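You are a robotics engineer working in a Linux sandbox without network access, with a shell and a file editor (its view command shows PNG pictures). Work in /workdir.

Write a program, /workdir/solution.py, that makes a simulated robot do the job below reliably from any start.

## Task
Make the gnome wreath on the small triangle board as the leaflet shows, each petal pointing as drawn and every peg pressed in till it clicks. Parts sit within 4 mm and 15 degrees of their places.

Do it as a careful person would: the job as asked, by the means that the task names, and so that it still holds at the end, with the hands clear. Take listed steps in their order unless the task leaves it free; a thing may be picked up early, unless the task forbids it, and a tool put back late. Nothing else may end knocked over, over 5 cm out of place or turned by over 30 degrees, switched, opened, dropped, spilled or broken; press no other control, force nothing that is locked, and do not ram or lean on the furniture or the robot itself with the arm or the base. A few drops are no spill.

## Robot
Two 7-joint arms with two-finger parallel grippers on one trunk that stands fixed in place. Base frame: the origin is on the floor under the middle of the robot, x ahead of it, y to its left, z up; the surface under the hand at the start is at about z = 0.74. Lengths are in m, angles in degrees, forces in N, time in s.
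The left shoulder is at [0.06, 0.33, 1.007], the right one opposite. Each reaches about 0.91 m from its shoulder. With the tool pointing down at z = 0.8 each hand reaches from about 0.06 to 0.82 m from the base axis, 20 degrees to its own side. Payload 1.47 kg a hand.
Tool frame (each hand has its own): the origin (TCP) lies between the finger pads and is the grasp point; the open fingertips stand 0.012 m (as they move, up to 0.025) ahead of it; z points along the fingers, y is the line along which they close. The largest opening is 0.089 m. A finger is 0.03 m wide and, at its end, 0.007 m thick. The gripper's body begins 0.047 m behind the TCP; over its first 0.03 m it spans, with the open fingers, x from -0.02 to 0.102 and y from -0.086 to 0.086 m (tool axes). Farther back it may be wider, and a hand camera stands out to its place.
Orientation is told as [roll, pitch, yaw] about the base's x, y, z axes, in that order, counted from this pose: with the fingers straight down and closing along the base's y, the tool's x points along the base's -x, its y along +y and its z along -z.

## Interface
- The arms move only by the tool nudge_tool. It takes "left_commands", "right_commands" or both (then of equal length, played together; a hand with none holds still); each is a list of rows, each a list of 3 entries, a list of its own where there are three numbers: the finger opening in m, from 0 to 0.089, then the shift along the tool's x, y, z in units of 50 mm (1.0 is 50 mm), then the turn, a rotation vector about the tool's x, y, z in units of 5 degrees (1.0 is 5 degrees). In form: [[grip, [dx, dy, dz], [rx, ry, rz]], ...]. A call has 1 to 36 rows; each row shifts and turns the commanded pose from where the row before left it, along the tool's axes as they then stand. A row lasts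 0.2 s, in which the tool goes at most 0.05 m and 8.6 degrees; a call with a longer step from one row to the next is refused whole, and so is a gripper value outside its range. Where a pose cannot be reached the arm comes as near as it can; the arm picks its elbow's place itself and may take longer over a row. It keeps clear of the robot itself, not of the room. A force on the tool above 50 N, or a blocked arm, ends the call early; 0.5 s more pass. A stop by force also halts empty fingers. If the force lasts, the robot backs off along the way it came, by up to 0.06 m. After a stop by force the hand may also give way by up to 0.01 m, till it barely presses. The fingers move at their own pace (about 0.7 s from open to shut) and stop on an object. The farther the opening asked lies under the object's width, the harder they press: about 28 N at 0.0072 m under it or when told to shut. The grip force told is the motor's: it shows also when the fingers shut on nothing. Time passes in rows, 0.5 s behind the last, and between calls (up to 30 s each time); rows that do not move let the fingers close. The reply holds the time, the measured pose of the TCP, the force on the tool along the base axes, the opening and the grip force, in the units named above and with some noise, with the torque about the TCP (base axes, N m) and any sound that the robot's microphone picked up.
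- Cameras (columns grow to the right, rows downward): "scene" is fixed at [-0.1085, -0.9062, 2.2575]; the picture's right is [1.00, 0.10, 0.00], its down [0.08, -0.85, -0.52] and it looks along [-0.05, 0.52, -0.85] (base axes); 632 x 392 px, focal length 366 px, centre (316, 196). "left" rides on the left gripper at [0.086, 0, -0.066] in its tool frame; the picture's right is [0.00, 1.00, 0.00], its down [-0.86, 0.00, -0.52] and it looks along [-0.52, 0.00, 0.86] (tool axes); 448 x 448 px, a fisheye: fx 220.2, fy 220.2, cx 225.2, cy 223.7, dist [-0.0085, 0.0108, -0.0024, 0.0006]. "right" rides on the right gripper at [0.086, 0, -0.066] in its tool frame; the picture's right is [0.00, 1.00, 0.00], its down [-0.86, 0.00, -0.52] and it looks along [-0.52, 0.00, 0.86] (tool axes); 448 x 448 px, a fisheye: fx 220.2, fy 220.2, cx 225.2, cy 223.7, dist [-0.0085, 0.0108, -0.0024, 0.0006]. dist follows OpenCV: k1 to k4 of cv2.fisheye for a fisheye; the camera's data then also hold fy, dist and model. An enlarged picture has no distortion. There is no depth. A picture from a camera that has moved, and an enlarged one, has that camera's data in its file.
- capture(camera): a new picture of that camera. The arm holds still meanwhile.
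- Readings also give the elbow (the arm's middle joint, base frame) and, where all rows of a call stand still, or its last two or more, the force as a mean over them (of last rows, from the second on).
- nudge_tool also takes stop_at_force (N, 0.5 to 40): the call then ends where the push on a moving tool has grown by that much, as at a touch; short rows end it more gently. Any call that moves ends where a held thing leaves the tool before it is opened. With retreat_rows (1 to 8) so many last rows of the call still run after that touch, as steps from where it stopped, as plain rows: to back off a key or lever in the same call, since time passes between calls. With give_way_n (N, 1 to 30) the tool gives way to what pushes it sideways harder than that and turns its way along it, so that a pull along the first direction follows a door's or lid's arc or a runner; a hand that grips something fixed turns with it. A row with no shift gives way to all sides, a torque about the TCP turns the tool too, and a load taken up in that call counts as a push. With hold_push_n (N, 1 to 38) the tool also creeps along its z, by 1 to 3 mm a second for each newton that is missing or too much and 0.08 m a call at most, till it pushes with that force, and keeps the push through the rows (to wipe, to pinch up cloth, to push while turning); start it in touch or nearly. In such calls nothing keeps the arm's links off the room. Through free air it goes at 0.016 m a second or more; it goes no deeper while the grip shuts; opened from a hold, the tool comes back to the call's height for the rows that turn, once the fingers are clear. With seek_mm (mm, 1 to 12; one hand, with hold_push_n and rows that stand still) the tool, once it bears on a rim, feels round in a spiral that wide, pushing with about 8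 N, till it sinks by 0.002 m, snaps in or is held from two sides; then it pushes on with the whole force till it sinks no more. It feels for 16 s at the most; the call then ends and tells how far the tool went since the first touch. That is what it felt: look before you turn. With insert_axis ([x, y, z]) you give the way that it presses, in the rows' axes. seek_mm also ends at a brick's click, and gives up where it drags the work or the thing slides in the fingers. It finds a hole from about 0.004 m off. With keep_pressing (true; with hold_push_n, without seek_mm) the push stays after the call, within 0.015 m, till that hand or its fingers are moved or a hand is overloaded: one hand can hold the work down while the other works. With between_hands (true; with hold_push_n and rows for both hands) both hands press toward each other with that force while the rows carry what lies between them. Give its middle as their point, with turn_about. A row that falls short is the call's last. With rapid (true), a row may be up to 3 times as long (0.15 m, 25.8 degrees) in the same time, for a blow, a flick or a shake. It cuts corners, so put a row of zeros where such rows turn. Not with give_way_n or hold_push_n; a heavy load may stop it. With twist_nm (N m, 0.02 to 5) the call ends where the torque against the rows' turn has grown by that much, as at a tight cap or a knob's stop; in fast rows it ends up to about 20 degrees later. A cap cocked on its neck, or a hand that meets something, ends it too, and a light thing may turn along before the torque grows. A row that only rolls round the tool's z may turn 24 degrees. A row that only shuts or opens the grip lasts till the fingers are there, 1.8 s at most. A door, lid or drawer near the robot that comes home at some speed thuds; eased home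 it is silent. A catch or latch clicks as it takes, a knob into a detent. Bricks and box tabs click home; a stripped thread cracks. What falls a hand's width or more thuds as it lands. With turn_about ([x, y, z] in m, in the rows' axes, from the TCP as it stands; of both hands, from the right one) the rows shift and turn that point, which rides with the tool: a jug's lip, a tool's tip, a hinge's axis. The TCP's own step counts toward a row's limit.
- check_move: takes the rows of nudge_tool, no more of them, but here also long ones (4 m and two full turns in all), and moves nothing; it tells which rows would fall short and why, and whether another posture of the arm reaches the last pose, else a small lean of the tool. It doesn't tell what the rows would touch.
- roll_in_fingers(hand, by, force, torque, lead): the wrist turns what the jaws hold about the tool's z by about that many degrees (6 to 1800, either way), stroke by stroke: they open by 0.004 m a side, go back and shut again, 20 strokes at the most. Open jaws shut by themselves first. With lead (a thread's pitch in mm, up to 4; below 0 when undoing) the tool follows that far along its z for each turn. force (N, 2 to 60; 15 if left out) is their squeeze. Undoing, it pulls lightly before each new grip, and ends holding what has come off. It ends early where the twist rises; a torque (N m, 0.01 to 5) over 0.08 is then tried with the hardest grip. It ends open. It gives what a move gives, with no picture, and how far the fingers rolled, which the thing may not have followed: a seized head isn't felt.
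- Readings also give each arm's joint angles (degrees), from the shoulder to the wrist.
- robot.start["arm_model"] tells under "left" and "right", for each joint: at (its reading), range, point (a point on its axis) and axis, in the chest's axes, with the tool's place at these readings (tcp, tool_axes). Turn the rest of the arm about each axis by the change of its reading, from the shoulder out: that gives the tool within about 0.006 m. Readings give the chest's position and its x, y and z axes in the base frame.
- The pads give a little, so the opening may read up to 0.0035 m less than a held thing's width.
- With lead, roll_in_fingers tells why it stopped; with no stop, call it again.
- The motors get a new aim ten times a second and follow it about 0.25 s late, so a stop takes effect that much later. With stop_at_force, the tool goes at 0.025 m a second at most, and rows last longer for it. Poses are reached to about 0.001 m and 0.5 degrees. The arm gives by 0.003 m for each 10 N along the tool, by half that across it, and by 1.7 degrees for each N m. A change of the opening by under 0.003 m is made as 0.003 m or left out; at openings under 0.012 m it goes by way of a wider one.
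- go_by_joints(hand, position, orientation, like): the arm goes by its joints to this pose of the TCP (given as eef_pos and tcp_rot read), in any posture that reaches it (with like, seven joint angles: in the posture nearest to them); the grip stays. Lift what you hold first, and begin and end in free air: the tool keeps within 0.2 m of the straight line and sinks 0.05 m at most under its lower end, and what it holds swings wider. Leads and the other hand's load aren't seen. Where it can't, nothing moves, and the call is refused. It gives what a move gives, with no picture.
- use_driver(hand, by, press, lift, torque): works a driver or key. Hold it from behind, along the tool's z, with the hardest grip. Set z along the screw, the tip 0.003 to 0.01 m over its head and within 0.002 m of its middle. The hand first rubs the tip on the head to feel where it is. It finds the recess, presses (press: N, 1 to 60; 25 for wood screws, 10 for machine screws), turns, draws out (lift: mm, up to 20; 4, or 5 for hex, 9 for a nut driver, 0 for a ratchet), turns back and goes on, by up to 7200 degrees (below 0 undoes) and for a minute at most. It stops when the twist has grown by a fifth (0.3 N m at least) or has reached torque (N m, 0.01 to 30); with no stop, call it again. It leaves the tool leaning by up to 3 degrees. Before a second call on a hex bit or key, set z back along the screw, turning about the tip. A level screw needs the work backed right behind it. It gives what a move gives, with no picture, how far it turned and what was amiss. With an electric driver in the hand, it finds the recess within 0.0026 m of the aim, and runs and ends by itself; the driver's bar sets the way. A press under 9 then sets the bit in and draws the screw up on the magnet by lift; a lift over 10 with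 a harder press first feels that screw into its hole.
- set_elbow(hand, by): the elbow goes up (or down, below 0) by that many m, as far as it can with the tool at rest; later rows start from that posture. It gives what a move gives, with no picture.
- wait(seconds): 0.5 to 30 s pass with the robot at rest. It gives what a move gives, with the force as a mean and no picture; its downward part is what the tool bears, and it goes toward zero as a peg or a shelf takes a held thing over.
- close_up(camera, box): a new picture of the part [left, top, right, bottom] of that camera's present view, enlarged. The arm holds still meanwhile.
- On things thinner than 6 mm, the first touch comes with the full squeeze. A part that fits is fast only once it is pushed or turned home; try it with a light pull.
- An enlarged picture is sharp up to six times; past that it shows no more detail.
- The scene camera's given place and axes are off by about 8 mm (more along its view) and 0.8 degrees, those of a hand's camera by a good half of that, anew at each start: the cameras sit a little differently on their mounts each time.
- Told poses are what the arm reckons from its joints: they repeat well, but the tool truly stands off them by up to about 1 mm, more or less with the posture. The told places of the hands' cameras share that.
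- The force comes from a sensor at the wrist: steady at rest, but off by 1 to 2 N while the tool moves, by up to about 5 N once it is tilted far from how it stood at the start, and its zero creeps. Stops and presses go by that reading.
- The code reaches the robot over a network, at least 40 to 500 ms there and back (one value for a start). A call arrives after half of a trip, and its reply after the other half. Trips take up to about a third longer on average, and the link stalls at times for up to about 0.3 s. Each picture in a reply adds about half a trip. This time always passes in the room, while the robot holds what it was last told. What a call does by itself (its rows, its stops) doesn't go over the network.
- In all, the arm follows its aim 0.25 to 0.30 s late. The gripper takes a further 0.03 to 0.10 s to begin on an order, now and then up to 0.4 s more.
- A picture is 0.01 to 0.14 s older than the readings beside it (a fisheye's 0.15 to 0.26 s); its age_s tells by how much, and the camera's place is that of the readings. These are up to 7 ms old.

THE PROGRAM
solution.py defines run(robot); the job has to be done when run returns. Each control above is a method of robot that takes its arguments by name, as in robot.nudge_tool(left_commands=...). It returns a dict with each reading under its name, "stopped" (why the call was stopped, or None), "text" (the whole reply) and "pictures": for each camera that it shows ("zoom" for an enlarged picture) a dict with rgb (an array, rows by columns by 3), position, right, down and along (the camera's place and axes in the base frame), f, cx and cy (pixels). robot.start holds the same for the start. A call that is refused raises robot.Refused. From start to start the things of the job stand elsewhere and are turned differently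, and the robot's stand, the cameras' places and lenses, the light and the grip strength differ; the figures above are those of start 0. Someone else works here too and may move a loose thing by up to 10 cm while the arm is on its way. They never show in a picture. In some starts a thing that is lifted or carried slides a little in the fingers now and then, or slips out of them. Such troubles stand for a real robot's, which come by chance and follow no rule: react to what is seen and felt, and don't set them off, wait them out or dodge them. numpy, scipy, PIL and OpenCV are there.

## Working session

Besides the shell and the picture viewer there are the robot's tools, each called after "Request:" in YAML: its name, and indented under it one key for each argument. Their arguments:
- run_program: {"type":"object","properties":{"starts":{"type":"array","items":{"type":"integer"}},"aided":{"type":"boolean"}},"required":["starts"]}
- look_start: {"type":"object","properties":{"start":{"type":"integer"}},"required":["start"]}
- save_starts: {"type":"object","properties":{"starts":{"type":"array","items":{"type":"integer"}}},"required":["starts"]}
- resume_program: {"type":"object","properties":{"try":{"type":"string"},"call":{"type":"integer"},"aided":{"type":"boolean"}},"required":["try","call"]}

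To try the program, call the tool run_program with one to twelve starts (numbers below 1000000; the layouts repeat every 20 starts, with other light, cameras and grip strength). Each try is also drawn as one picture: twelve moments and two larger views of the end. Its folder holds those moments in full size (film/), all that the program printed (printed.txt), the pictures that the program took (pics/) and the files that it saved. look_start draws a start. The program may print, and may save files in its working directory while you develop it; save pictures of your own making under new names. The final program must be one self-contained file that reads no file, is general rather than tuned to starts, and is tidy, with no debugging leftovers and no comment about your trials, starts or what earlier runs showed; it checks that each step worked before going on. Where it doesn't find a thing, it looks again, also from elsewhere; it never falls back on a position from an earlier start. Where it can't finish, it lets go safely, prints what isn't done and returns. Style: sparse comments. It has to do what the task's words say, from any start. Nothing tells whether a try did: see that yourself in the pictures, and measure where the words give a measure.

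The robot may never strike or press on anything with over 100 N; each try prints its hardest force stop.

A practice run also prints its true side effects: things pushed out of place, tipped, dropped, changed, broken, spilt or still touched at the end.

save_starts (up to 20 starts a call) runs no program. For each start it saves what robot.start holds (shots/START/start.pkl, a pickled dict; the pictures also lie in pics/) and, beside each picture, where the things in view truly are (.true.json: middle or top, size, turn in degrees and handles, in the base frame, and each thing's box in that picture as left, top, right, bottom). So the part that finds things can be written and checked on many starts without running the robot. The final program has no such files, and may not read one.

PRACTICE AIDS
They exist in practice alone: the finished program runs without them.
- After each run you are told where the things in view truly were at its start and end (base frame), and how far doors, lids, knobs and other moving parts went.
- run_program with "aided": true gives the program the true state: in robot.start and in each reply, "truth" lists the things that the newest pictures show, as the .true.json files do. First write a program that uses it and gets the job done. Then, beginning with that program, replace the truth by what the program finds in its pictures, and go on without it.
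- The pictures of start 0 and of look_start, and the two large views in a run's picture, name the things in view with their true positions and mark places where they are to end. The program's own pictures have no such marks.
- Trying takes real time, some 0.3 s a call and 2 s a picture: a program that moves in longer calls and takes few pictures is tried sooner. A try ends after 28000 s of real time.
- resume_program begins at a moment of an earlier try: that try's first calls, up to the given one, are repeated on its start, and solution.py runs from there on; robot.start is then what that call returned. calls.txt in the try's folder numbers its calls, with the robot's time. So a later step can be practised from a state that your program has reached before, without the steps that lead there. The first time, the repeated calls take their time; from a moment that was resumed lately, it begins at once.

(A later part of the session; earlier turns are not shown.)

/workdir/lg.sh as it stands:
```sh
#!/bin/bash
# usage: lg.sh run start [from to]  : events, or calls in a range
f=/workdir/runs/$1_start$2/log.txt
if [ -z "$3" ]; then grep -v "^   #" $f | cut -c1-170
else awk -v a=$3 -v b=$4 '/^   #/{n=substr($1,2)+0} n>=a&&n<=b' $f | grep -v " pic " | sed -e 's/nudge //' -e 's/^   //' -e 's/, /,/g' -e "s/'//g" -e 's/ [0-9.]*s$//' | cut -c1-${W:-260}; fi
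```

```bash
cd /workdir; cat src/g_scan.py src/h_setup.py src/i_scene.py | head -c 29000
```

```text
# ---------------------------------------------------------------- finding things

def edge_map(view, level, cell, low, high):
    """The picture's edge directions as laid on a level plane, and that map's corner."""
    height = view.eye[2] - level
    low = np.maximum(np.minimum(low, view.eye[:2] + 1.5 * (low - view.eye[:2])), view.eye[:2] - height)
    high = np.minimum(np.maximum(high, view.eye[:2] + 1.5 * (high - view.eye[:2])), view.eye[:2] + height)
    if np.any(high - low < 10 * cell):
        return None
    spots = np.dstack(np.meshgrid(np.arange(low[0], high[0], cell), np.arange(low[1], high[1], cell), [level]))
    soft = cv2.GaussianBlur(np.log(view.light) @ TONES, (0, 0), 1.3 * cell * view.f / height)
    flat = view.sample(soft @ np.float32([[1, 0], [0, 1.2], [0, 1.2]]), spots)
    slopes = np.dstack([cv2.Sobel(flat, -1, 1, 0), cv2.Sobel(flat, -1, 0, 1)]) / np.float32(8 * cell / MM)
    size = np.linalg.norm(slopes, axis=-1) + 1e-6
    peak = cv2.dilate(size, np.ones((5, 5), np.uint8))
    seen = view.holds(view.project(spots), 2) & (np.linalg.norm(spots - view.eye, axis=-1) < 1.42 * height)
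    slopes *= (seen * (size / peak) ** 1.2 / np.hypot(size, 0.02))[..., None]
    return slopes, np.dstack([(slopes ** 2).sum(-1), seen]).astype(np.float32), low


def edge_cloud(views, low, high, table, cell):
    """Points over the table where the pictures agree on an edge: a sweep of level planes, strip by strip."""
    if high[1] - low[1] > 0.3:
        cut = (low[1] + high[1]) / 2
        strips = (low, np.array([high[0], cut])), (np.array([low[0], cut]), high)
        return np.vstack([edge_cloud(views, *strip, table, cell) for strip in strips])
    maps = [(view.eye, edge_map(view, table, cell, low, high)) for view in views]
    size = np.ceil((high - low) / cell).astype(int)
    best, heights = np.zeros((2, size[1], size[0]), np.float32)
    for z in table + np.arange(-1.5, 85, 1.5) * MM:
        total, tally = np.zeros((size[1], size[0], 4), np.float32), np.zeros((size[1], size[0], 2), np.float32)
        for eye, (slopes, counts, corner) in (entry for entry in maps if entry[1]):
            scale = (eye[2] - table) / (eye[2] - z)
            offset = (eye[:2] + scale * (low - eye[:2]) - corner) / cell
            first = np.clip(-offset / scale, 0, size).astype(int)
            last = np.clip((counts.shape[1::-1] - offset) / scale, 0, size).astype(int)
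            if np.all(last > first):
                M = np.c_[scale * np.eye(2), offset + scale * first]
                for source, target in ((slopes, total), (counts, tally)):
                    target[first[1]:last[1], first[0]:last[0]] += cv2.warpAffine(
                        source, M, (last - first).tolist(), flags=cv2.INTER_LINEAR | cv2.WARP_INVERSE_MAP)
        pairs = tally[..., 1] * (tally[..., 1] - 1)
        agreement = cv2.GaussianBlur((np.einsum('ijk,ijk->ij', total, total) - tally[..., 0]) / (pairs + 4), (0, 0), 0.8)
        heights[agreement > best] = z
        best = np.maximum(best, agreement)
    peaks = (best > 0.17) & (best > 0.87 * cv2.dilate(best, np.ones((3, 3), np.uint8)))
    rows, cols = np.nonzero(peaks & (heights > table + 2.5 * MM))
    return np.c_[low[0] + cell * cols, low[1] + cell * rows, heights[rows, cols]]


def clumps(points, gap, least):
    """The groups of at least so many points that hang together, the largest first."""
    pairs = cKDTree(points).query_pairs(gap, output_type='ndarray')
    links = coo_matrix((np.ones(len(pairs)), pairs.T), shape=(len(points),) * 2)
    labels = connected_components(links, directed=False)[1]
    counts = np.bincount(labels)
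    return [points[labels == k] for k in np.argsort(-counts) if counts[k] >= least]


@lru_cache(maxsize=None)
def outlines(solid):
    """The solid's silhouette from every side, padded to one length, with weights."""
    sides = directions(250)
    found = [solid.outline(solid.middle + 0.25 * side, solid.radius / 10)[0] - solid.middle for side in sides]
    count = max(map(len, found))
    return (sides, np.array([np.resize(points, (count, 3)) for points in found]),
            np.array([np.arange(count) < len(points) for points in found]))


def guesses(solid, cloud, clump, table, starts=500):
    """Poses whose silhouettes from above lie along the cloud, at the clump; the best first."""
    cell, chance = 2 * MM, np.random.default_rng(len(cloud))
    low = cloud.min(0) - 0.02
    grid = np.full(np.ceil((cloud.max(0) + 0.02 - low) / cell).astype(int), -1)
    grid[tuple(((cloud - low) / cell).astype(int).T)] = np.arange(len(cloud))
    nearest = grid[tuple(ndimage.distance_transform_edt(grid < 0, return_distances=False, return_indices=True))]
    sides, shapes, valid = outlines(solid)
    seeds = clump[chance.integers(len(clump), size=60)]
    seeds = np.array([cloud[np.linalg.norm(cloud - seed, axis=1) < solid.radius].mean(0) for seed in seeds])
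    p = seeds[chance.integers(60, size=starts)] + chance.normal(0, 4 * MM, (starts, 3))
    R = Rotation.from_quat(chance.normal(size=(starts, 4))).as_matrix()
    for k, soft in enumerate(np.geomspace(8 * MM, 1.8 * MM, 18)):
        side = (R[:, 2] @ sides.T).argmax(1)
        points = shapes[side] @ R.transpose(0, 2, 1) + p[:, None]
        cells = np.clip(((points - low) / cell).astype(int), 0, np.array(grid.shape) - 1)
        pull = cloud[nearest[cells[..., 0], cells[..., 1], cells[..., 2]]] - points
        match = valid[side] / (1 + (pull ** 2).sum(-1) / soft ** 2)
        sunk = np.maximum(table - (points[..., 2]).min(1), 0)
        merit = (match - 0.45 * valid[side]).sum(1) - sunk / MM
        weights = (match ** 2 / (match ** 2).sum(1, keepdims=True))[..., None]
        centre = (weights * points).sum(1)
        arms = points - centre[:, None]
        spread = (weights * arms).transpose(0, 2, 1) @ arms
        inertia = np.trace(spread, axis1=1, axis2=2)[:, None, None] * np.eye(3) - spread + 1e-6 * np.eye(3)
        turn = np.linalg.solve(inertia, (weights * np.cross(arms, pull)).sum(1)[..., None])[..., 0]
        step = Rotation.from_rotvec(1.5 * turn).as_matrix()
        R, p = step @ R, (step @ (p - centre)[..., None])[..., 0] + centre + 1.5 * (weights * pull).sum(1)
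        keep = np.argsort(-merit)[:len(p) // 2 if k in (3, 7) else len(p)]
        R, p = R[keep], p[keep]
    return [pose(r, middle - r @ solid.middle) for r, middle in zip(R, p)]


def level_match(things, cloud):
    """The first thing's pose after the push that lays the outlines of all, seen from above, on the cloud."""
    T, cell, reach = things[0][1], 3 * MM, 45
    outline = np.vstack([apply(inv(T) @ U, solid.outline(solid.middle + 5 * Z, cell)[0]) for solid, U in things])
    bins = [np.arange(-0.65, 0.65, cell)] * 2
    seen = np.float32(np.histogram2d(*apply(inv(T), cloud).T[:2], bins)[0] > 0)
    seen = ndimage.gaussian_filter(seen, 1) - ndimage.gaussian_filter(seen, 5)
    matches = []
    for yaw in np.arange(-30, 30.1, 0.5) * DEG:
        stamp = np.float32(np.histogram2d(*(outline @ rot(-Z * yaw)).T[:2], bins)[0][reach:-reach, reach:-reach])
        _, most, _, (j, i) = cv2.minMaxLoc(cv2.matchTemplate(seen, stamp, cv2.TM_CCORR))
        matches.append((most, yaw, (i - reach) * cell, (j - reach) * cell))
    _, yaw, x, y = max(matches)
    return T @ pose(rot(Z * yaw), [x, y, 0])


def alike(solid, A, B, tolerance):
    """Whether the solid fills much the same space at both poses."""
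    probes = np.vstack([piece[[0, len(piece) // 2, -1]] for piece in solid.pieces])
    return solid.distance(apply(inv(B) @ A, probes)).max() < tolerance


def colour_share(kind, T, views, screens):
    """How much of what the pictures show at this pose has the part's colour."""
    points = apply(T, SOLIDS[kind].skin[::5])
    votes = [[False]]
    for view in views:
        seen = points[in_sight(view, points, screens)]
        if len(seen):
            votes.append(has_colour(kind, view.tones_at(seen)))
    return np.concatenate(votes).mean()


def beside_colour(kind, cloud, views):
    """The cloud's points that most pictures show next to the part's colour."""
    votes, counts = np.zeros((2, len(cloud)))
    for view in views if len(cloud) else []:
        size = 2 * int(2.5 * MM * view.f / (view.eye[2] - cloud[0, 2]) + 0.5) + 1
        mask = cv2.medianBlur(has_colour(kind, view.tones(view.light)).astype(np.uint8), 3)
        seen = view.holds(view.project(cloud))
        if seen.any():
            votes[seen] += view.sample(cv2.dilate(mask, np.ones((size, size), np.uint8)), cloud[seen, None])[:, 0]
            counts[seen] += 1
    return cloud[votes > 0.6 * counts]


def from_above(views, point):
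    return [view for view in views if angle(view.eye - point, Z) < 42 * DEG and view.holds(view.project(point), 10)]


def distinct(solid, poses, count):
    chosen = []
    for T in poses:
        if len(chosen) < count and not any(alike(solid, T, other, 4 * MM) for other in chosen):
            chosen.append(T)
    return chosen


# ---------------------------------------------------------------- getting one's bearings

def holes_seen(view, near):
    return dark_dots(view, 6.5 * MM * view.f / np.linalg.norm(view.eye - near))


def find_board(hands):
    """The board's rough pose, from the pattern of its holes."""
    for x, y in ((0.45, 0), (0.45, 0.18), (0.45, -0.18), (0.6, 0), (0.35, 0.1), (0.35, -0.1)):
        arm = hands.left if y >= 0 else hands.right
        guess = shift([x, y, TABLE_HEIGHT - TABLE])
        arm.other.park()
        arm.move(arm.facing(guess[:3, 3], arm.sign * 90 * DEG, 0.38, 20 * DEG), rest=2)
        view = arm.look(guess[:3, 3], 0.25)
        dots = holes_seen(view, guess[:3, 3])
        if len(dots) >= 10:
            board, count = max((match_pattern(view.on_level(dots, guess[2, 3] + rise), HOLES, 4 * MM)
                                for rise in (0, -0.015, 0.015)), key=lambda match: match[1])
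            if count >= 12:
                return board
    raise Setback("the board isn't in sight")


def slanted_views(arm, target):
    away = heading(arm.bearing(target))
    views = []
    for turn, lean in ((20, 0 * Z), (110, 25 * away), (110, -25 * away), (200, 30 * np.cross(away, Z))):
        arm.move(arm.facing(target, arm.bearing(target) + arm.sign * turn * DEG, 0.24, 15 * DEG, lean * DEG), rest=2)
        views.append(arm.look(target, 0.16))
    return views


def scan_side(arm, kit):
    """Pictures straight down over this arm's half of the table."""
    side = arm.sign * np.sign(kit[1, 1])
    views = []
    for lane, x in enumerate((0.21, 0.09, -0.03, -0.15)):
        eyes = [apply(kit, [x + 0.025 * (-1) ** k, side * (0.06 * (1 - lane % 2) + 0.12 * k), 0.29]) for k in range(5)]
        views += arm.fly_over(eyes[::-1] if lane % 2 else eyes)
    return views


def calibrate(arm, views, board):
    """Fits the camera's seat on the hand and its tint; returns the board's pose as this arm sees it."""
    dots = [holes_seen(view, board[:3, 3]) for view in views]

    def level(x):
        return pose(rot(Z * x[9]), x[6:9])

    def misses(x, pairs):
        for view in views:
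            view.set_mount(CAMERA_MOUNT @ twist(x))
        errors = [(view.project(apply(level(x), holes)) - pixels).ravel() for view, holes, pixels in pairs]
        return np.concatenate(errors + [x[:3] / 0.02, x[3:6] / 0.05])

    x = np.r_[np.zeros(6), board[:3, 3], rotvec(board)[2]]
    for tolerance in (18, 10, 4, 2):
        pairs = []
        for view, pixels in zip(views, dots):
            miss, nearest = cKDTree(view.on_level(pixels, x[8])).query(apply(level(x), HOLES))
            pairs.append((view, HOLES[miss < tolerance * MM], pixels[nearest[miss < tolerance * MM]]))
        x = least_squares(misses, x, loss='soft_l1', f_scale=0.3, x_scale=1e-3, args=(pairs,)).x
        misses(x, pairs)
    if sum(len(holes) for _, holes, _ in pairs) < 40:
        raise Setback("too few of the board's holes are seen")
    arm.mount, arm.cast = CAMERA_MOUNT @ twist(x), colour_cast(views[:4], level(x))
    for view in views:
        view.cast = arm.cast
    return level(x)


# ---------------------------------------------------------------- the model of the table

def turned(axis, degrees, about):
    return [shift(about) @ pose(rot(axis * turn * DEG)) @ shift(-about) for turn in degrees]


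def look_alikes(kind):
    """Changes of pose that leave the part's outline much the same."""
    if 'petal' in kind:
        middle = (LEAF_ROOT + LEAF_TIP) / 2 * MM
        return [end @ roll for end in turned(LEAF_NORMAL, (0, 180), middle)
                for roll in turned(LEAF_AXIS, range(0, 360, 60), middle)]
    if kind == 'brim':
        return [shift(X * along) @ roll for roll in turned(X, range(0, 360, 90), Z * 0.0175)
                for along in (0, -0.008, 0.008)]
    if kind == 'snowflake':
        return [flip @ spin for flip in turned(X, (0, 180), Z * 0.002)
                for spin in turned(Z, (0, 20, 40), Z * 0.002)]
    middle = SOLIDS[kind].pieces[0].mean(0)
    return [shift(middle) @ pose(rot(between(Z, way))) @ shift(-middle) for way in np.vstack([Z, directions(120)])]


class Part:
    """A part and what is known of it. Its state is 'racked', 'loose', 'held', 'dropped' or 'placed'."""

    def __init__(self, kind, T, state):
        self.kind, self.solid, self.T, self.state = kind, SOLIDS[kind], T, state
        self.examined = self.from_rack = state == 'racked'
        self.misses, self.clicked = [], False
        self.tamps = self.tries = 0

    @property
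    def middle(self):
        return apply(self.T, self.solid.middle)


def sits(part, seat):
    """Whether the part stands in its hole as it should at this seat, pressed home or not."""
    off = inv(seat) @ part.T
    turn = min(np.linalg.norm(rotvec(off @ spin)) for spin in spins(part.kind))
    return np.linalg.norm(off[:2, 3]) < 4 * MM and abs(off[2, 3]) < 7 * MM and turn < 13 * DEG


class Scene:
    def __init__(self, board):
        self.kit = self.board = board
        self.table = board[2, 3] + TABLE
        self.parts = []
        self.leaflet = []
        self.clutter = np.zeros((0, 3))
        self.phantoms = []
        self.strictness = 1.0

    def having(self, *states):
        return [part for part in self.parts if part.state in states]

    def is_filled(self, place):
        return any(np.linalg.norm((part.T - self.board @ place)[:3, 3]) < MM for part in self.having('placed'))

    def vacancies(self):
        """The unfinished steps with their empty places."""
        steps = [(kind, [place for place in places if not self.is_filled(place)]) for kind, places in STEPS]
        return [(kind, places) for kind, places in steps if places]

    def things(self, near, reach=0.2, without=None):
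        """The solids with their poses that lie near a point."""
        parts = [part for part in self.parts if part is not without and part.state not in ('held', 'dropped')
                 and np.linalg.norm(part.middle - near) < reach + part.solid.radius]
        return [(TRAY, self.kit), (RACKS, self.kit), (BOARD, self.board)] + self.leaflet + [(part.solid, part.T) for part in parts]

    @property
    def screens(self):
        return [(BOARD, self.board)] + self.leaflet + [(part.solid, part.T) for part in self.parts if part.state != 'dropped']

    def follow(self, solid, T, views):
        return track(solid, T, views, self.screens, (8, 5, 3, 2), LEVEL)

    def follow_board(self, views, reach=0.0):
        """Finds the board anew, since it lies loose on the tray; tells whether it was made out."""
        fit = self.follow(BOARD, self.board, views)
        if fit.score < 0.5 and reach:
            offsets = np.arange(-reach, reach + MM, 0.01)
            starts = [shift([x, y, 0]) @ self.board for x, y in product(offsets, offsets)]
            fit = best_fit(BOARD, starts, views, self.screens, freedom=LEVEL)
        if fit.score > 0.5:
            self.move_board(fit.T)
        return fit.score > 0.5

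    def follow_tray(self, views, near):
        """Moves the tray and what is racked on it if the pictures show that it has slid a little."""
        fit = self.follow(RACKS, self.kit, views)
        slide = fit.T @ inv(self.kit)
        if fit.score > 0.38 and fit.merit * len(views) > 100 and np.linalg.norm(apply(slide, near) - near) > 2.5 * MM:
            self.kit = fit.T
            for part in self.having('racked'):
                part.T = slide @ part.T

    def find_kit(self, views):
        """Finds the tray and the board anew, however far they were pushed."""
        cloud = edge_cloud(views, self.kit[:2, 3] - [0.3, 0.58], self.kit[:2, 3] + [0.3, 0.58], self.table, 2 * MM)
        self.move_board(level_match([(BOARD, self.board)] + [(part.solid, part.T) for part in self.having('placed')], cloud))
        self.follow_board(from_above(views, self.board[:3, 3]))
        self.kit = self.follow(RACKS, level_match([(TRAY, self.kit), (RACKS, self.kit)], cloud), views[::2]).T

    def sight_holes(self, view, place):
        """Sets the board onto its open holes, above all those near the place; tells whether they fix that place."""
        target = apply(self.board, place[:3, 3])
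        on_brim = [apply(part.T, TOPS['brim'] * MM * Z) for part in self.having('placed') if part.kind == 'brim']
        holes = np.vstack([apply(self.board, HOLES)] + on_brim)
        holes = holes[in_sight(view, holes + 2 * MM * Z, self.screens)]
        dots = holes_seen(view, target)
        J, misses = [np.diag([0.2, 0.2, 0.046])], [np.zeros(3)]
        trust = 0
        for hole in holes if len(dots) else []:
            miss = min(view.on_level(dots, hole[2]) - hole, key=np.linalg.norm)
            weight = 1 / (1 + np.sum((hole - target) ** 2) / 0.08 ** 2)
            if np.linalg.norm(miss) < 6 * MM:
                J.append(weight ** 0.5 * np.c_[np.eye(2), np.cross(Z, hole - target)[:2]])
                misses.append(weight ** 0.5 * miss[:2])
                trust += weight
        x, y, turn = np.linalg.lstsq(np.vstack(J), np.concatenate(misses), rcond=None)[0]
        self.move_board(pose(rot(Z * turn), target + [x, y, 0]) @ shift(-target) @ self.board)
        return trust > 0.75

    def move_board(self, T):
        for part in self.having('placed'):
            part.T = T @ inv(self.board) @ part.T
        self.board = T

    def settle(self, part, place):
        part.state, part.T, part.clicked = 'placed', self.board @ place, True

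    def wreath(self):
        return [(kind, self.board @ place) for kind, place in PLACES]

    def gap_to(self, part, others):
        """How far, seen from above, the part lies from parts of these kinds and poses."""
        cover = np.vstack([apply(T, SOLIDS[kind].skin[::4]) for kind, T in others])
        return cKDTree(cover[:, :2]).query(apply(part.T, part.solid.skin[::4])[:, :2])[0].min()

    def rise_over(self, points):
        """How far these points have to rise to pass over all things."""
        tops = [apply(part.T, part.solid.corners)[:, 2].max() for part in self.having('racked', 'loose', 'placed')]
        rise = max(tops + [self.table + 0.06]) + 0.02 - points[:, 2].min()
        while any(solid.distance(apply(inv(T), points + rise * Z)).min() < 0.03 for solid, T in self.leaflet):
            rise += 0.01
        return rise

    def headroom(self, arm, tools):
        """The height at which the hand may take these poses. A load is carried as low as it can be."""
        level = self.rise_over(np.vstack([apply(T, arm.bulk) - T[2, 3] * Z for T in tools]))
        return level if arm.part else max(level, self.table + 0.17)

    @property
    def meeting_point(self):
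        """Where the hands meet: over the tray and well away from the table's edge."""
        return np.array([min(self.kit[0, 3] + 0.06, 0.56), self.kit[1, 3] + 0.07, 0])

    def overlap(self, solid, T, things):
        """How deep the solid would reach into the table or the things, but for pegs in holes."""
        points = apply(T, solid.skin[::3])
        holes = np.vstack([apply(self.kit, HOLDER_HOLES), apply(self.board, HOLES)])
        points = points[cKDTree(holes[:, :2]).query(points[:, :2])[0] > 5 * MM]
        return max([self.table - points[:, 2].min()] + [-other.distance(apply(inv(U), points)).min() for other, U in things])

    def way_out(self, part):
        """The direction in which the part is best lifted, and whether it catches even so."""
        things = self.things(part.middle, 0.1, part)
        ways = [Z] + [unit(heading(yaw * DEG) + rise * Z) for rise in (1, 0.4) for yaw in range(0, 360, 45)]
        depths = []
        for way in ways:
            depths.append(max(self.overlap(part.solid, shift(way * far) @ part.T, things) for far in (0.015, 0.03, 0.045)))
            if depths[-1] < 2 * MM or part.state == 'racked':
                return way, False
        return ways[np.argmin(depths)], True

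    def confirms(self, kind, fit, views, things, doubt=0.0):
        least_score, least_colour = np.array(EVIDENCE[kind]) * self.strictness
        score = max(fit.score, fit.trace - 0.11) if kind == 'white petal' else fit.score
        return score - doubt > least_score and colour_share(kind, fit.T, views, things) > least_colour

    def doubt(self, kind, T, things, close):
        """How much more outline a fit has to show: among other parts, from close by, and where one was wrong before."""
        solid, parts = SOLIDS[kind], [(other, U) for other, U in things if other in SOLIDS.values()]
        skin, middle = apply(T, solid.skin), apply(T, solid.middle)
        touching = np.any([other.distance(apply(inv(U), skin)) < 2 * MM for other, U in parts], axis=0).mean()
        faint = kind != 'red petal' and BOARD.distance(apply(inv(self.board), [middle]) * [1, 1, 0])[0] < 0.01
        strict = close or any(np.linalg.norm(middle - spot) < 0.03 for spot in self.phantoms)
        return 0.4 * touching + (min(0.5 - EVIDENCE[kind][0], 0.1) if strict and not faint else 0)

    def check_holders(self, views):
        for kind, place in HOLDERS:
            part = Part(kind, self.kit @ place, 'racked')
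            seen, things = from_above(views, part.middle), self.things(part.middle, 0.05)
            fit = track(part.solid, part.T, seen, things, (3, 2, 1.5), LEVEL)
            if self.confirms(kind, fit, seen, things) and np.linalg.norm(fit.T[:3, 3] - part.T[:3, 3]) < 3 * MM:
                part.T = fit.T
                self.parts.append(part)

    def find_leaflet(self, cloud, views):
        """Looks for the leaflet's print on a slope behind the tray, and then for its sides."""
        behind = cloud[(apply(inv(self.kit), cloud)[:, 0] > 0.18) & (cloud[:, 2] > self.table + 0.012)] - self.table * Z
        feet, sides = np.arange(0, 1.2, 0.002), np.arange(-1, 1, 0.005)
        most, T = 100, None
        for yaw in np.arange(-45, 46) * DEG:
            x, y, z = (behind @ rot(Z * yaw)).T
            counts = np.histogram2d(x - z / np.tan(LEAFLET_SLOPE), y, (feet, sides))[0]
            counts = 4 * 85 * ndimage.uniform_filter(counts, (4, 85))
            if counts.max() > most:
                i, j = np.round(ndimage.center_of_mass(counts > 0.98 * counts.max())).astype(int)
                most, T = counts.max(), pose(rot(Z * yaw)) @ shift([feet[i], sides[j], self.table])
        if T is not None:
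            starts = [T @ shift([4 * MM, y, 0]) for y in np.arange(-0.06, 0.061, 0.008)]
            self.leaflet = [(LEAFLET_ROOM, best_fit(LEAFLET, starts, views, [], freedom=LEVEL).T)]

    def unexplained(self, cloud, things):
        for solid, T in things:
            near = np.linalg.norm(cloud - apply(T, solid.middle), axis=1) < solid.radius + 0.01
            near[near] = solid.distance(apply(inv(T), cloud[near])) < (2.5 if solid in (TRAY, RACKS, BOARD) else 4) * MM
            cloud = cloud[~near]
        return cloud

    def refit(self, kind, starts, views, without=None):
        """The best fit among these poses and the look-alikes of the best, and whether it convinces."""
        solid = SOLIDS[kind]
        things = self.things(apply(starts[0], solid.middle), 0.12, without)

        def penalty(T):
            return 2 * max(self.overlap(solid, T, things) / MM - 3, 0)

        fit = best_fit(solid, starts, views, things, penalty)
        if fit.score < 0.7 * EVIDENCE[kind][0]:
            return fit, False
        fit = best_fit(solid, [fit.T @ change for change in look_alikes(kind)], views, things, penalty)
        spots = [apply(T, other.middle) for other, T in things]
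        if penalty(fit.T) > 5 or np.linalg.norm(spots - apply(fit.T, solid.middle), axis=1).min() < 6 * MM:
            return fit, False
        return fit, self.confirms(kind, fit, views, things, self.doubt(kind, fit.T, things, without is not None))

    def wanting(self):
        """The kinds of which fewer parts are known than the job takes."""
        return [kind for kind in SOLIDS
                if sum(part.kind == kind for part in self.parts) < sum(entry[0] == kind for entry in PLACES)]

    def search(self, views, middle, span):
        """Adds the loose parts that the pictures show within span of the middle; returns doubtful spots."""
        cloud = edge_cloud(views, middle[:2] - span, middle[:2] + span, self.table, 1.25 * MM)
        if not self.leaflet:
            self.find_leaflet(cloud, views)
        cloud = self.unexplained(cloud, self.things(middle, 1))
        doubts = []
        for kind in self.wanting():
            solid, coloured = SOLIDS[kind], beside_colour(kind, cloud, views)
            queue = clumps(coloured, 7 * MM, 30)
            while queue:
                clump = queue.pop(0)
                nearby = coloured[cKDTree(clump).query(coloured)[0] < solid.radius]
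                starts = distinct(solid, guesses(solid, nearby, clump, self.table), 8)
                fit, sure = self.refit(kind, starts, from_above(views, clump.mean(0)))
                spot = apply(fit.T, solid.middle)
                if np.any(np.abs(spot - middle)[:2] > span) or len(from_above(views, spot)) < 3:
                    continue
                if sure:
                    self.parts.append(Part(kind, fit.T, 'loose'))
                    cloud, coloured, *queue = (self.unexplained(points, [(solid, fit.T)])
                                               for points in [cloud, coloured, clump] + queue)
                    queue = [points for points in queue if len(points) >= 30]
                else:
                    doubts.append((fit.score * colour_share(kind, fit.T, from_above(views, spot), []), kind, spot))
        kept = np.any(np.abs(self.clutter[:, :2] - middle[:2]) > span, axis=1)
        self.clutter = np.vstack([self.clutter[kept]] + clumps(cloud, 5 * MM, 60))
        return [(kind, spot) for _, kind, spot in sorted(doubts, key=lambda doubt: -doubt[0])]
```

```bash
cd /workdir; cat lg2.sh ev.sh data5.py; ./lg2.sh 034 71 168 180; ls; cat src/dev_job.py src/dev_log.py
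```

```text
#!/bin/bash
# compact calls: lg2.sh run start from to
W=400 ./lg.sh $1 $2 $3 $4 | sed -e "s/insert_axis: \[[^]]*\]//" -e 's/ e [0-9.]* */ /' -e 's/the [a-z]* tool went since the first touch/went/' -e 's/stop_at_force: /sf/' -e 's/hold_push_n: /push/' -e 's/seek_mm: /seek/' -e 's/hand out of reach,approached as far as the arm can/OOR/' -e 's/\[0\.\([0-9]\)/[.\1/g' -e 's/,0\.\([0-9]\)/,.\1/g' -e 's/-0\./-./g' -e 's/w 0\./w./' | { if [ -z "$Q" ]; then sed -e 's/q \[[^]]*\]//'; else cat; fi; } | cut -c1-${C:-190}
#!/bin/bash
# compact events with call numbers: ev.sh run start [from to]
awk -v a=${3:-0} -v b=${4:-99999} '/^   #/{n=substr($1,2)+0;next} n>=a&&n<=b{print n,$0}' /workdir/runs/$1_start$2/log.txt | grep -v refused | sed -e 's/, /,/g' -e 's/ petal//' -e 's/ mm / /' -e 's/ deg//' -e 's/\([[ ,-]\)0\.\([0-9]\)/\1.\2/g' -e 's/\.0\([],]\)/\1/g' -e 's/; trying again//' -e 's/HANDOVER from/HO/' -e 's/INSPECT/INS/' -e 's/  */ /g' -e 's/ tilts* / t/' -e 's/ skew 0//' | cut -c1-120
exec(open('/workdir/data4.py').read())
def _un(o):
    if isinstance(o,dict):
        if o.get('view') is True:
            o=dict(o); o['rgb']=cv2.imdecode(o['png'],-1); return V(o)
        return {k:_un(v) for k,v in o.items()}
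    if isinstance(o,list): return [_un(v) for v in o]
    return o
def recs(run,s,tags=None):
    f=open('/workdir/runs/%s_start%d/rec.pkl'%(run,s),'rb');out=[]
    while True:
        try: r=pickle.load(f)
        except EOFError: break
        except Exception as e: print(e);break
        if tags is None or r['tag'] in tags: out.append(_un(r))
    return out
def scene_of(d):
    s=Scene(d['kit']);s.board=d['board'];s.clutter=d['clutter']
    s.leaflet=[(Solid(c/MM),T) for c,T in d['leaflet']]
    s.parts=[Part(p['kind'],p['T'],p['state']) for p in d['parts']]
    return s
def delta(A, B, at=0 * Z):
    return '%s mm %s deg' % (np.round((apply(B, at) - apply(A, at)) / MM, 1).tolist(), np.round(rotvec(B[:3, :3] @ A[:3, :3].T) / DEG).astype(int).tolist())
#168 306.6 r 11  [.6973,-.3145,.933] [.0,.0,-149.9] F [.2,.2,.5] w.0884  
#170 309.6 r 11  [.6968,-.3141,.9334] [-.2,.0,140.0] F [.1,.3,.2] w.0884  
#172 312.4 r 11  [.6967,-.314,.9332] [.1,-.1,70.0] F [.1,.2,.1] w.0884  
EXAMINE white petal [ 0.697 -.314  0.763] True [.0,-.0,-.5] mm [-3,-3,0] deg
PICK white petal loose [ 0.697 -.314  0.763] right p1 w8/25 at[58,8,38] z[-.2,1.0,-.1] tilt 13 skew 0
#174 322.2 r 36  [.6986,-.3076,.9981] [-12.7,-3.4,-28.2] F [.4,.0,.4] w.0252  
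#175 324.6 r 36  [.7024,-.3076,.9775] [-10.9,7.8,21.2] F [.0,.6,.0] w.0252  {right OOR: row 7 (row 7: joint 7 at its end (1 is at the shoulder); short by 0.003 m and 7.0 degrees)}  SHORT
REFUSED nudge_tool nudge_tool was refused (row 1 steps farther than a row can; nothing moved)
!! nudge_tool was refused (row 1 steps farther than a row can; nothing moved); trying again
PICK white petal loose [ 0.697 -.314  0.763] right p1 w8/25 at[58,8,38] z[-.2,1.0,-.1] tilt 13 skew 0
#176 326.5 set_e r 0 {by: 0.3} [.7024,-.3071,.9775] [-10.9,7.8,21.2] F [.4,.4,.0] w.0256  {right OOR: row 1}  SHORT
#177 327.4 set_e r 0 {by: 0.3} [.7024,-.3071,.9775] [-10.9,7.8,21.2] F [.2,.4,.3] w.0256  {right OOR: row 1}  SHORT
#178 331.4 r 16  [.3591,-.5395,1.0501] [.0,.1,-90.4] F [.5,.3,-.2] w.0256  
#179 335.0 go_by r 0  [.3601,-.5399,1.0498] [.0,.0,-90.1] F [.1,.5,.3] w.0252  
#180 340.4 r 24  [.7267,-.3052,.8531] [11.5,6.8,136.0] F [.2,.3,.3] w.0252  
__pycache__
ba0.py
ba1.py
ba2.py
base.py
build.sh
cal0.pkl
cal_all.py
cals.pkl
cals2.pkl
clouds.pkl
data.py
data2.py
data3.py
data4.py
data5.py
e1.py
ed.py
ev.sh
fin.py
fit4.py
fitdims.py
fitkit.py
fitparts.py
gj.py
gj2.py
hold1.py
hold2.py
kit0.py
lg.sh
lg2.sh
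mk.sh
mont.py
mos.py
mosaic.py
p1.py
p2.py
p3.py
p30.py
p4.py
p5.py
pics
pl1.py
pl2.py
ps.py
rect.py
runs
se1.py
se2.py
se3.py
shots
show_kit.py
sl.py
sol_024.py
sol_028.py
sol_031.py
sol_034.py
solution.py
src
src_019
src_024
src_028
src_031
st0.py
st1.py
st2.py
st3.py
start0
stitch.py
t1.py
t10.py
t11.py
t12.py
t13.py
t14.py
t15.py
t16.py
t17.py
t18.py
t19.py
t2.py
t20.py
t21.py
t22.py
t23.py
t24.py
t3.py
t30.py
t31.py
t32.py
t33.py
t34.py
t35.py
t36.py
t37.py
t38.py
t39.py
t4.py
t40.py
t41.py
t42.py
t43.py
t44.py
t45.py
t46.py
t47.py
t48.py
t49.py
t5.py
t50.py
t51.py
t52.py
t53.py
t54.py
t55.py
t56.py
t57.py
t58.py
t59.py
t6.py
t7.py
t8.py
t9.py
tints.py
tmp


import traceback
REC = open('rec.pkl', 'wb')
def rec(tag, **k):
    def plain(o):
        if isinstance(o, View):
            return dict(view=True, png=cv2.imencode('.png', o.rgb)[1], f=o.f, cx=o.centre[0] + .5, cy=o.centre[1] + .5, side=o.side, tool=o.tool, mount=inv(o.tool) @ o.T, hands=o.hands, cast=o.cast)
        if isinstance(o, Part): return dict(kind=o.kind, T=o.T, state=o.state)
        if isinstance(o, Scene): return dict(kit=o.kit, board=o.board, parts=plain(o.parts), leaflet=[(s.corners, T) for s, T in o.leaflet], clutter=o.clutter)
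        if isinstance(o, Grasp): return o._asdict()
        if isinstance(o, dict): return {k: plain(v) for k, v in o.items()}
        if isinstance(o, (list, tuple)): return [plain(v) for v in o]
        return o
    pickle.dump(dict(tag=tag, call=NCALL[0], **plain(k)), REC); REC.flush()
def gname(g): return 'p%d w%d/%d at%s z%s' % (g.passes, g.width*1000, g.opening*1000, np.round((g.G[:3,3]+g.G[:3,2]*fingertip(g.width))*1000).astype(int).tolist(), np.round(g.G[:3,2],1).tolist())
def delta(A, B, at=0 * Z):
    return '%s mm %s deg' % (np.round((apply(B, at) - apply(A, at)) / MM, 1).tolist(), np.round(rotvec(B[:3, :3] @ A[:3, :3].T) / DEG).astype(int).tolist())
SEEN = []
_look = Arm.look
def look(self, *a):
    v = _look(self, *a); SEEN.append(v); del SEEN[:-6]; return v
Arm.look = look
LASTFIT = [None]
_track = track
def track(*a, **k):
    LASTFIT[0] = _track(*a, **k); return LASTFIT[0]
_print = print
def print(*a, **k):
    if 'file' in k: return _print(*a, **k)
    log('!!', *a); text = str(a[0]).replace('; trying again', '')[:90]
    if text not in SAID or 'trying' not in a[0]: _print('#%d' % NCALL[0], text)
    SAID.add(text)
    SETBACKS[0] += 1
    if SETBACKS[0] > MAXSET: raise KeyboardInterrupt
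SAID = set(); SETBACKS = [0]; MAXSET = 22
def hook(name, before=None, after=None):
    f = getattr(Job, name)
    def g(self, *a, **k):
        state = before(self, *a, **k) if before else None
        try:
            return f(self, *a, **k)
        finally:
            if after: after(self, state, *a, **k)
    setattr(Job, name, g)
hook('take_stock', None, lambda j, s, views: (rec('stock', views=views, scene=j.scene), log('STOCK', sum(p.state == 'racked' for p in j.scene.parts), len(j.scene.parts), j.scene.wanting(), j.scene.board[:3, 3].round(4), [(k, q.round(2).tolist()) for k, q in j.doubts[:3]])))
hook('fill', lambda j, kind, place: log('=== FILL', kind, (place[:3, 3] / MM).round().tolist()))
hook('examine', lambda j, p: p.T, lambda j, T, p: (rec('examine', views=SEEN[-5:], part=p, before=T, scene=j.scene), log('EXAMINE', p.kind, p.middle.round(3), p.examined, delta(T, p.T))))
hook('look_for', lambda j, *a: len(j.scene.parts), lambda j, n, spot, *a: (rec('lookfor', views=SEEN[-5:], spot=spot, scene=j.scene), log('LOOKFOR', spot.round(3), len(j.scene.parts) - n, j.scene.wanting())))
hook('pick', lambda j, p, arm, g, G: log('PICK', p.kind, p.state, p.middle.round(3), arm.side, gname(g), 'tilt %d skew %d' % (tilt(p.T @ G) / DEG, angle(G[:3, 2], g.G[:3, 2]) / DEG)))
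hook('last_look', lambda j, arm, p: p.T, lambda j, T, arm, p: (rec('last', views=SEEN[-1:], part=p, before=T, scene=j.scene), log('LAST %.2f' % LASTFIT[0].score, delta(T, LASTFIT[0].T))))
_fih = fit_in_hand
def fit_in_hand(part, grasp, width, views):
    fit = _fih(part, grasp, width, views)
    rec('inspect', views=views, kind=part.kind, grasp=grasp, fit=fit.T, width=width)
    log('INSPECT %.2f w%.1f' % (fit.score, width / MM), delta(inv(grasp.G), fit.T))
    return fit
hook('push_aside', lambda j, p: log('PUSH', p.kind, p.middle.round(3)))
hook('set_down', lambda j, arm: log('SETDOWN', arm.side, arm.part.kind))
hook('tamp', lambda j, p: log('TAMP', p.kind))
hook('hand_over', lambda j, giver, g, T: log('HANDOVER from', giver.side, gname(g), 'tilts %d %d' % (tilt(T @ giver.grasp.G) / DEG, tilt(T @ g.G) / DEG)))
hook('locate_board', lambda j, *a: j.scene.board, lambda j, T, arm, place: (rec('board', views=SEEN[-1:], before=T, scene=j.scene, place=place, held=arm.T @ inv(arm.grasp.G)), log('BOARD %.2f' % LASTFIT[0].score, delta(T, j.scene.board))))
hook('press', lambda j, arm, place, tool: log('PRESS', arm.side, 'tilt %d' % (tilt(tool) / DEG), 'goal', tool[:3, 3].round(4)))
def final_look(j):
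    views = j.circle(apply(j.scene.board, [0, -0.05, 0]), 0.2)
    rec('final', views=views, scene=j.scene)
_wind = Job.wind_up
def wind_up(j):
    if not any(a.part for a in j.hands): final_look(j)
    _wind(j)
Job.wind_up = wind_up
_run = run
def run(robot):
    try:
        _run(robot)
    except KeyboardInterrupt:
        _print('too many setbacks')
    except Exception:
        log(traceback.format_exc()); _print(traceback.format_exc()[-500:])


import pickle, time
LOG = open('log.txt', 'w')
def log(*a):
    print(*a, file=LOG, flush=True)
_call = Hands.call
NCALL = [0]
def _logged(self, control, **k):
    t0 = time.time()
    try:
        r = _call(self, control, **k)
    except Setback as e:
        log('REFUSED', control, str(e)[:200]); raise
    NCALL[0] += 1
    side = k.get('hand') or k.get('camera') or ('left' if 'left_commands' in k else 'right')
    extra = {a: v for a, v in r.items() if not any(a.endswith(e) for e in ('_eef_pos', '_tcp_rot', '_force', '_torque', '_grip_width', '_joint angles', '_elbow', 'mean force')) and a not in ('text', 't', 'pictures', 'truth', 'chest position', 'chest axes', 'stopped') and 'allow' not in a}
    opts = {a: v for a, v in k.items() if not a.endswith('commands') and a not in ('hand', 'camera', 'position', 'orientation', 'like')}
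    if control == 'check_move':
        log('   #%d check' % NCALL[0], side[0], r['text'][:300].replace('\n', ' | '))
    elif control == 'close_up':
        log('   #%d pic' % NCALL[0], side[0], '%.1fs' % (time.time() - t0))
    else:
        log('   #%d' % NCALL[0], r.get('t'), control[:5], side[0], len(k.get(side + '_commands', [])), opts or '', r.get(side + '_eef_pos'), r.get(side + '_tcp_rot'), 'F', r.get(side + '_force'), 'w', r.get(side + '_grip_width'),
            'q', [int(v) for v in r.get(side + '_joint angles', [])], 'e', r.get(side + '_elbow', [0] * 3)[2], extra or '', 'STOP ' + str(r['stopped']) if r.get('stopped') else '', 'SHORT' if 'out of reach' in r['text'] else '', '%.1fs' % (time.time() - t0))
    return r
Hands.call = _logged
def dump(name, obj):
    def plain(o):
        if isinstance(o, View):
            return dict(view=True, rgb=o.rgb, f=o.f, cx=o.centre[0] + .5, cy=o.centre[1] + .5, side=o.side, tool=o.tool, mount=inv(o.tool) @ o.T, hands=o.hands, cast=o.cast)
        if isinstance(o, dict): return {k: plain(v) for k, v in o.items()}
        if isinstance(o, (list, tuple)): return [plain(v) for v in o]
        return o
    pickle.dump(plain(obj), open(name + '.pkl', 'wb'))
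```

```bash
cd /workdir; ./ev.sh 034 72 | tail -70
```

```text
850 SETDOWN left pompom
867 EXAMINE pompom [.673 .286 .752] True [1.7,1.1,-1.9] [10,0,15]
867 PICK pompom loose [.673 .286 .752] left p0 w38/55 at[2,4,20] z[.4,.6,-.7] t25
869 LAST .50 [,.1,] [0,0,1]
876 !! the pompom slipped out
887 LOOKFOR [.652 .254 .76 ] 0 ['pompom']
971 STOCK 1 19 ['pompom'] [.44 .044 .7622] [('pompom',[.42,-.08,.79]),('pompom',[.44,.55,.76]),('pompom',[.44,.56,.76])]
971 EXAMINE pompom [.652 .254 .76 ] False [,,] [0,0,0]
982 LOOKFOR [ .42 -.077 .787] 0 ['pompom']
995 LOOKFOR [.362 .003 .757] 0 ['pompom']
1009 LOOKFOR [ .357 -.086 .771] 0 ['pompom']
1023 LOOKFOR [.438 .549 .756] 0 ['pompom']
1035 LOOKFOR [.512 .595 .785] 1 []
1059 LOOKFOR [.437 .569 .759] 0 ['pompom']
1059 EXAMINE pompom [.437 .569 .759] False [,,] [0,0,0]
1071 LOOKFOR [.541 .631 .772] 1 []
1095 LOOKFOR [.554 .629 .758] 0 ['pompom']
1095 EXAMINE pompom [.554 .629 .758] False [,,] [0,0,0]
1107 LOOKFOR [.557 .573 .772] 0 ['pompom']
1119 LOOKFOR [.511 .524 .76 ] 0 ['pompom']
1131 LOOKFOR [.449 .609 .749] 0 ['pompom']
1143 LOOKFOR [.512 .595 .785] 0 ['pompom']
1154 LOOKFOR [.407 .009 .766] 0 ['pompom']
1166 LOOKFOR [ .369 -.044 .784] 0 ['pompom']
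1179 LOOKFOR [ .42 -.077 .787] 0 ['pompom']
1193 LOOKFOR [.438 .549 .756] 0 ['pompom']
1208 LOOKFOR [.639 .057 .789] 0 ['pompom']
1221 LOOKFOR [ .536 -.018 .789] 0 ['pompom']
1234 LOOKFOR [.473 .011 .761] 0 ['pompom']
1249 LOOKFOR [ .246 -.092 .745] 1 []
1274 LOOKFOR [ .185 -.059 .76 ] 0 ['pompom']
1274 EXAMINE pompom [ .185 -.059 .76 ] False [,,] [0,0,0]
1285 LOOKFOR [ .148 -.016 .744] 0 ['pompom']
1296 LOOKFOR [ .334 -.105 .777] 0 ['pompom']
1307 LOOKFOR [ .394 -.01 .773] 0 ['pompom']
1318 LOOKFOR [ .505 -.02 .783] 0 ['pompom']
1332 LOOKFOR [.511 .612 .758] 0 ['pompom']
1344 LOOKFOR [.433 .598 .757] 0 ['pompom']
1356 LOOKFOR [.516 .524 .754] 1 []
1380 LOOKFOR [.44 .612 .754] 0 ['pompom']
1380 EXAMINE pompom [.44 .612 .754] False [,,] [0,0,0]
1392 LOOKFOR [.513 .524 .76 ] 0 ['pompom']
1404 LOOKFOR [.437 .56 .751] 0 ['pompom']
1415 LOOKFOR [.47 .011 .761] 0 ['pompom']
1428 LOOKFOR [.362 .001 .759] 0 ['pompom']
1445 LOOKFOR [ .149 -.061 .74 ] 0 ['pompom']
1458 LOOKFOR [ .102 -.096 .757] 0 ['pompom']
1462 LOOKFOR [ .045 -.129 .762] 0 ['pompom']
1462 !! the right hand didn't get where it was sent
1475 LOOKFOR [ .334 -.105 .777] 0 ['pompom']
1489 LOOKFOR [ .397 -.145 .802] 0 ['pompom']
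1503 LOOKFOR [ .536 -.018 .789] 0 ['pompom']
1517 LOOKFOR [.511 .612 .758] 0 ['pompom']
1530 LOOKFOR [.573 .565 .769] 0 ['pompom']
1542 LOOKFOR [ .42 -.077 .787] 0 ['pompom']
1555 LOOKFOR [.639 .057 .789] 0 ['pompom']
1567 LOOKFOR [.627 .12 .774] 0 ['pompom']
1581 LOOKFOR [ .246 -.092 .745] 0 ['pompom']
1598 LOOKFOR [.25 .42 .744] 0 ['pompom']
1615 LOOKFOR [.149 .369 .748] 0 ['pompom']
1632 LOOKFOR [.143 .45 .753] 0 ['pompom']
1646 LOOKFOR [.25 .176 .742] 0 ['pompom']
1662 LOOKFOR [.637 .604 .752] 1 []
1686 LOOKFOR [.555 .574 .769] 0 ['pompom']
1686 EXAMINE pompom [.555 .574 .769] False [,,] [0,0,0]
1698 LOOKFOR [.427 .558 .75 ] 1 []
1722 LOOKFOR [.508 .594 .784] 0 ['pompom']
1722 EXAMINE pompom [.508 .594 .784] False [,,] [0,0,0]
1722 !! Giving up: too many tries at a pompom.
1737 !! Not pressed in: 1 x pompom,1 x snowflake
```

```bash
cd /workdir; ./ev.sh 034 72 | grep -i -B1 -A3 pompom | head -50; ./lg2.sh 034 72 846 878; ls runs/034_start72 runs/034_start72/film; cat runs/034_start72/printed.txt | tail
```

```text
817 LAST .61 [-1.9,1.2,-] [0,0,-4]
823 === FILL pompom [,182,]
834 EXAMINE pompom [.28 .026 .766] True [.4,.1,-1.5] [5,-1,0]
834 PICK pompom loose [.28 .026 .766] left p1 w38/55 at[5,3,24] z[.9,.5,-] t5
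836 LAST .68 [.1,.3,-] [0,0,1]
850 INS .67 w21.7 [-.6,.2,-.5] [-11,2,2]
850 SETDOWN left pompom
867 EXAMINE pompom [.673 .286 .752] True [1.7,1.1,-1.9] [10,0,15]
867 PICK pompom loose [.673 .286 .752] left p0 w38/55 at[2,4,20] z[.4,.6,-.7] t25
869 LAST .50 [,.1,] [0,0,1]
876 !! the pompom slipped out
887 LOOKFOR [.652 .254 .76 ] 0 ['pompom']
971 STOCK 1 19 ['pompom'] [.44 .044 .7622] [('pompom',[.42,-.08,.79]),('pompom',[.44,.55,.76]),('pompom',[.44,.56,.76])]
971 EXAMINE pompom [.652 .254 .76 ] False [,,] [0,0,0]
982 LOOKFOR [ .42 -.077 .787] 0 ['pompom']
995 LOOKFOR [.362 .003 .757] 0 ['pompom']
1009 LOOKFOR [ .357 -.086 .771] 0 ['pompom']
1023 LOOKFOR [.438 .549 .756] 0 ['pompom']
1035 LOOKFOR [.512 .595 .785] 1 []
1059 LOOKFOR [.437 .569 .759] 0 ['pompom']
1059 EXAMINE pompom [.437 .569 .759] False [,,] [0,0,0]
1071 LOOKFOR [.541 .631 .772] 1 []
1095 LOOKFOR [.554 .629 .758] 0 ['pompom']
1095 EXAMINE pompom [.554 .629 .758] False [,,] [0,0,0]
1107 LOOKFOR [.557 .573 .772] 0 ['pompom']
1119 LOOKFOR [.511 .524 .76 ] 0 ['pompom']
1131 LOOKFOR [.449 .609 .749] 0 ['pompom']
1143 LOOKFOR [.512 .595 .785] 0 ['pompom']
1154 LOOKFOR [.407 .009 .766] 0 ['pompom']
1166 LOOKFOR [ .369 -.044 .784] 0 ['pompom']
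1179 LOOKFOR [ .42 -.077 .787] 0 ['pompom']
1193 LOOKFOR [.438 .549 .756] 0 ['pompom']
1208 LOOKFOR [.639 .057 .789] 0 ['pompom']
1221 LOOKFOR [ .536 -.018 .789] 0 ['pompom']
1234 LOOKFOR [.473 .011 .761] 0 ['pompom']
1249 LOOKFOR [ .246 -.092 .745] 1 []
1274 LOOKFOR [ .185 -.059 .76 ] 0 ['pompom']
1274 EXAMINE pompom [ .185 -.059 .76 ] False [,,] [0,0,0]
1285 LOOKFOR [ .148 -.016 .744] 0 ['pompom']
1296 LOOKFOR [ .334 -.105 .777] 0 ['pompom']
1307 LOOKFOR [ .394 -.01 .773] 0 ['pompom']
1318 LOOKFOR [ .505 -.02 .783] 0 ['pompom']
1332 LOOKFOR [.511 .612 .758] 0 ['pompom']
1344 LOOKFOR [.433 .598 .757] 0 ['pompom']
1356 LOOKFOR [.516 .524 .754] 1 []
1380 LOOKFOR [.44 .612 .754] 0 ['pompom']
1380 EXAMINE pompom [.44 .612 .754] False [,,] [0,0,0]
1392 LOOKFOR [.513 .524 .76 ] 0 ['pompom']
1404 LOOKFOR [.437 .56 .751] 0 ['pompom']
1415 LOOKFOR [.47 .011 .761] 0 ['pompom']
#846 1759.1 l 10  [.4994,.1172,.8688] [31.0,48.0,129.2] F [.9,.6,.2] w.0217  
#848 1762.2 l 10  [.4996,.1176,.8687] [-39.7,42.3,38.9] F [.7,.5,-.1] w.0217  
#850 1766.9 r 15  [.3607,-.5393,1.049] [.2,.2,-90.1] F [.5,-.2,.5] w.0887  
INSPECT 0.67 w21.7 [-.6,.2,-.5] mm [-11,2,2] deg
SETDOWN left pompom
#851 1778.3 l 9  [.67,.2871,.8203] [1.1,32.2,90.3] F [.4,.7,.6] w.0217  
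#852 1783.2 l 23 {sf3} [.6689,.2878,.7746] [1.2,32.1,90.3] F [.7,.6,.0] w.0217  {stopped in row 21 (left hand): "the force on the tool changed by as much as was asked; the commanded pose now
#853 1784.9 l 3  [.6689,.2878,.7746] [1.2,32.1,90.3] F [.4,.5,.0] w.0499  
#854 1786.2 l 3  [.6692,.3195,.8255] [1.2,32.1,90.4] F [.9,.4,-.5] w.0499  
#855 1788.1 l 6  [.6707,.3469,.8677] [1.2,32.1,90.4] F [.6,.5,.1] w.0499  
#856 1794.1 l 16  [.6684,.2871,.9725] [-.1,.2,10.3] F [.5,.4,-.3] w.0887  
#857 1795.5 l 3  [.6675,.2868,.9721] [-.1,.1,9.7] F [.7,.6,-.3] w.0887  
#859 1798.7 l 11  [.6673,.2863,.9725] [-.1,.2,79.9] F [.5,.3,-.1] w.0887  
#861 1801.9 l 11  [.6673,.2863,.9722] [.0,.3,150.3] F [.8,.5,-.2] w.0887  
#863 1805.1 l 11  [.6677,.2863,.973] [-.1,.0,-140.0] F [.5,.4,.0] w.0887  
#865 1806.8 set_e l 0 {by: 0.3} [.6676,.2866,.9728] [-.2,.0,-140.0] F [.7,.3,-.2] w.0887  {left OOR: row 1}  SHORT
#866 1809.7 l 11  [.6676,.2862,.9725] [.0,-.1,-70.1] F [.5,.5,-.1] w.0887  
EXAMINE pompom [.673 0.286 0.752] True [1.7,1.1,-1.9] mm [10,0,15] deg
PICK pompom loose [.673 0.286 0.752] left p0 w38/55 at[2,4,20] z[.4,.6,-.7] tilt 25 skew 0
#868 1822.3 l 13  [.6603,.244,.8338] [5.0,25.3,-100.3] F [.4,.4,-.5] w.0561  
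LAST 0.50 [.0,.1,.0] mm [0,0,1] deg
#870 1823.7 l 2  [.6673,.2589,.7984] [5.1,25.3,-99.8] F [.8,.3,-.1] w.0561  
#871 1825.8 l 7 {sf8} [.6715,.2724,.771] [5.0,25.3,-99.4] F [.6,.7,-.1] w.0561  
#872 1827.5 l 3  [.6721,.2715,.7715] [5.0,25.3,-99.3] F [.6,.4,.4] w.0211  
#873 1829.5 l 6 {sf12} [.6713,.2716,.7966] [5.0,25.3,-99.3] F [.4,.5,-.5] w.0211  
#874 1831.4 l 6 {sf12} [.6721,.2723,.8219] [5.0,25.3,-99.3] F [.3,.5,-.6] w.0211  
#875 1833.3 l 6  [.6714,.2719,.8721] [5.0,25.3,-99.3] F [.5,.6,-.5] w.0211  
#876 1834.9 l 24  [.6515,.254,.9401] [2.6,16.7,-110.0] F [.3,.4,-.2] w.0  {heard: thud,stopped in row 5 (left hand): the held thing left the tool; the commanded pose is now the measured one}
!! the pompom slipped out; trying again
#877 1837.6 l 9  [.6519,.2539,.9425] [.1,.0,-70.0] F [.4,.3,-.1] w.0887  
#878 1838.9 l 3  [.6518,.2539,.9425] [.1,.0,-70.0] F [.3,.4,-.2] w.0887  
runs/034_start72:
calls.txt
film
film.png
log.txt
pics
printed.txt
rec.pkl
solution.py

runs/034_start72/film:
00_0s.png
01_83s.png
02_206s.png
03_415s.png
04_808s.png
05_1117s.png
06_1377s.png
07_1890s.png
08_2628s.png
09_3274s.png
10_3838s.png
11_4353s.png
#230 the white petal slipped out
#876 the pompom slipped out
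#1462 the right hand didn't get where it was sent
#1722 Giving up: too many tries at a pompom.
#1737 Not pressed in: 1 x pompom, 1 x snowflake
```

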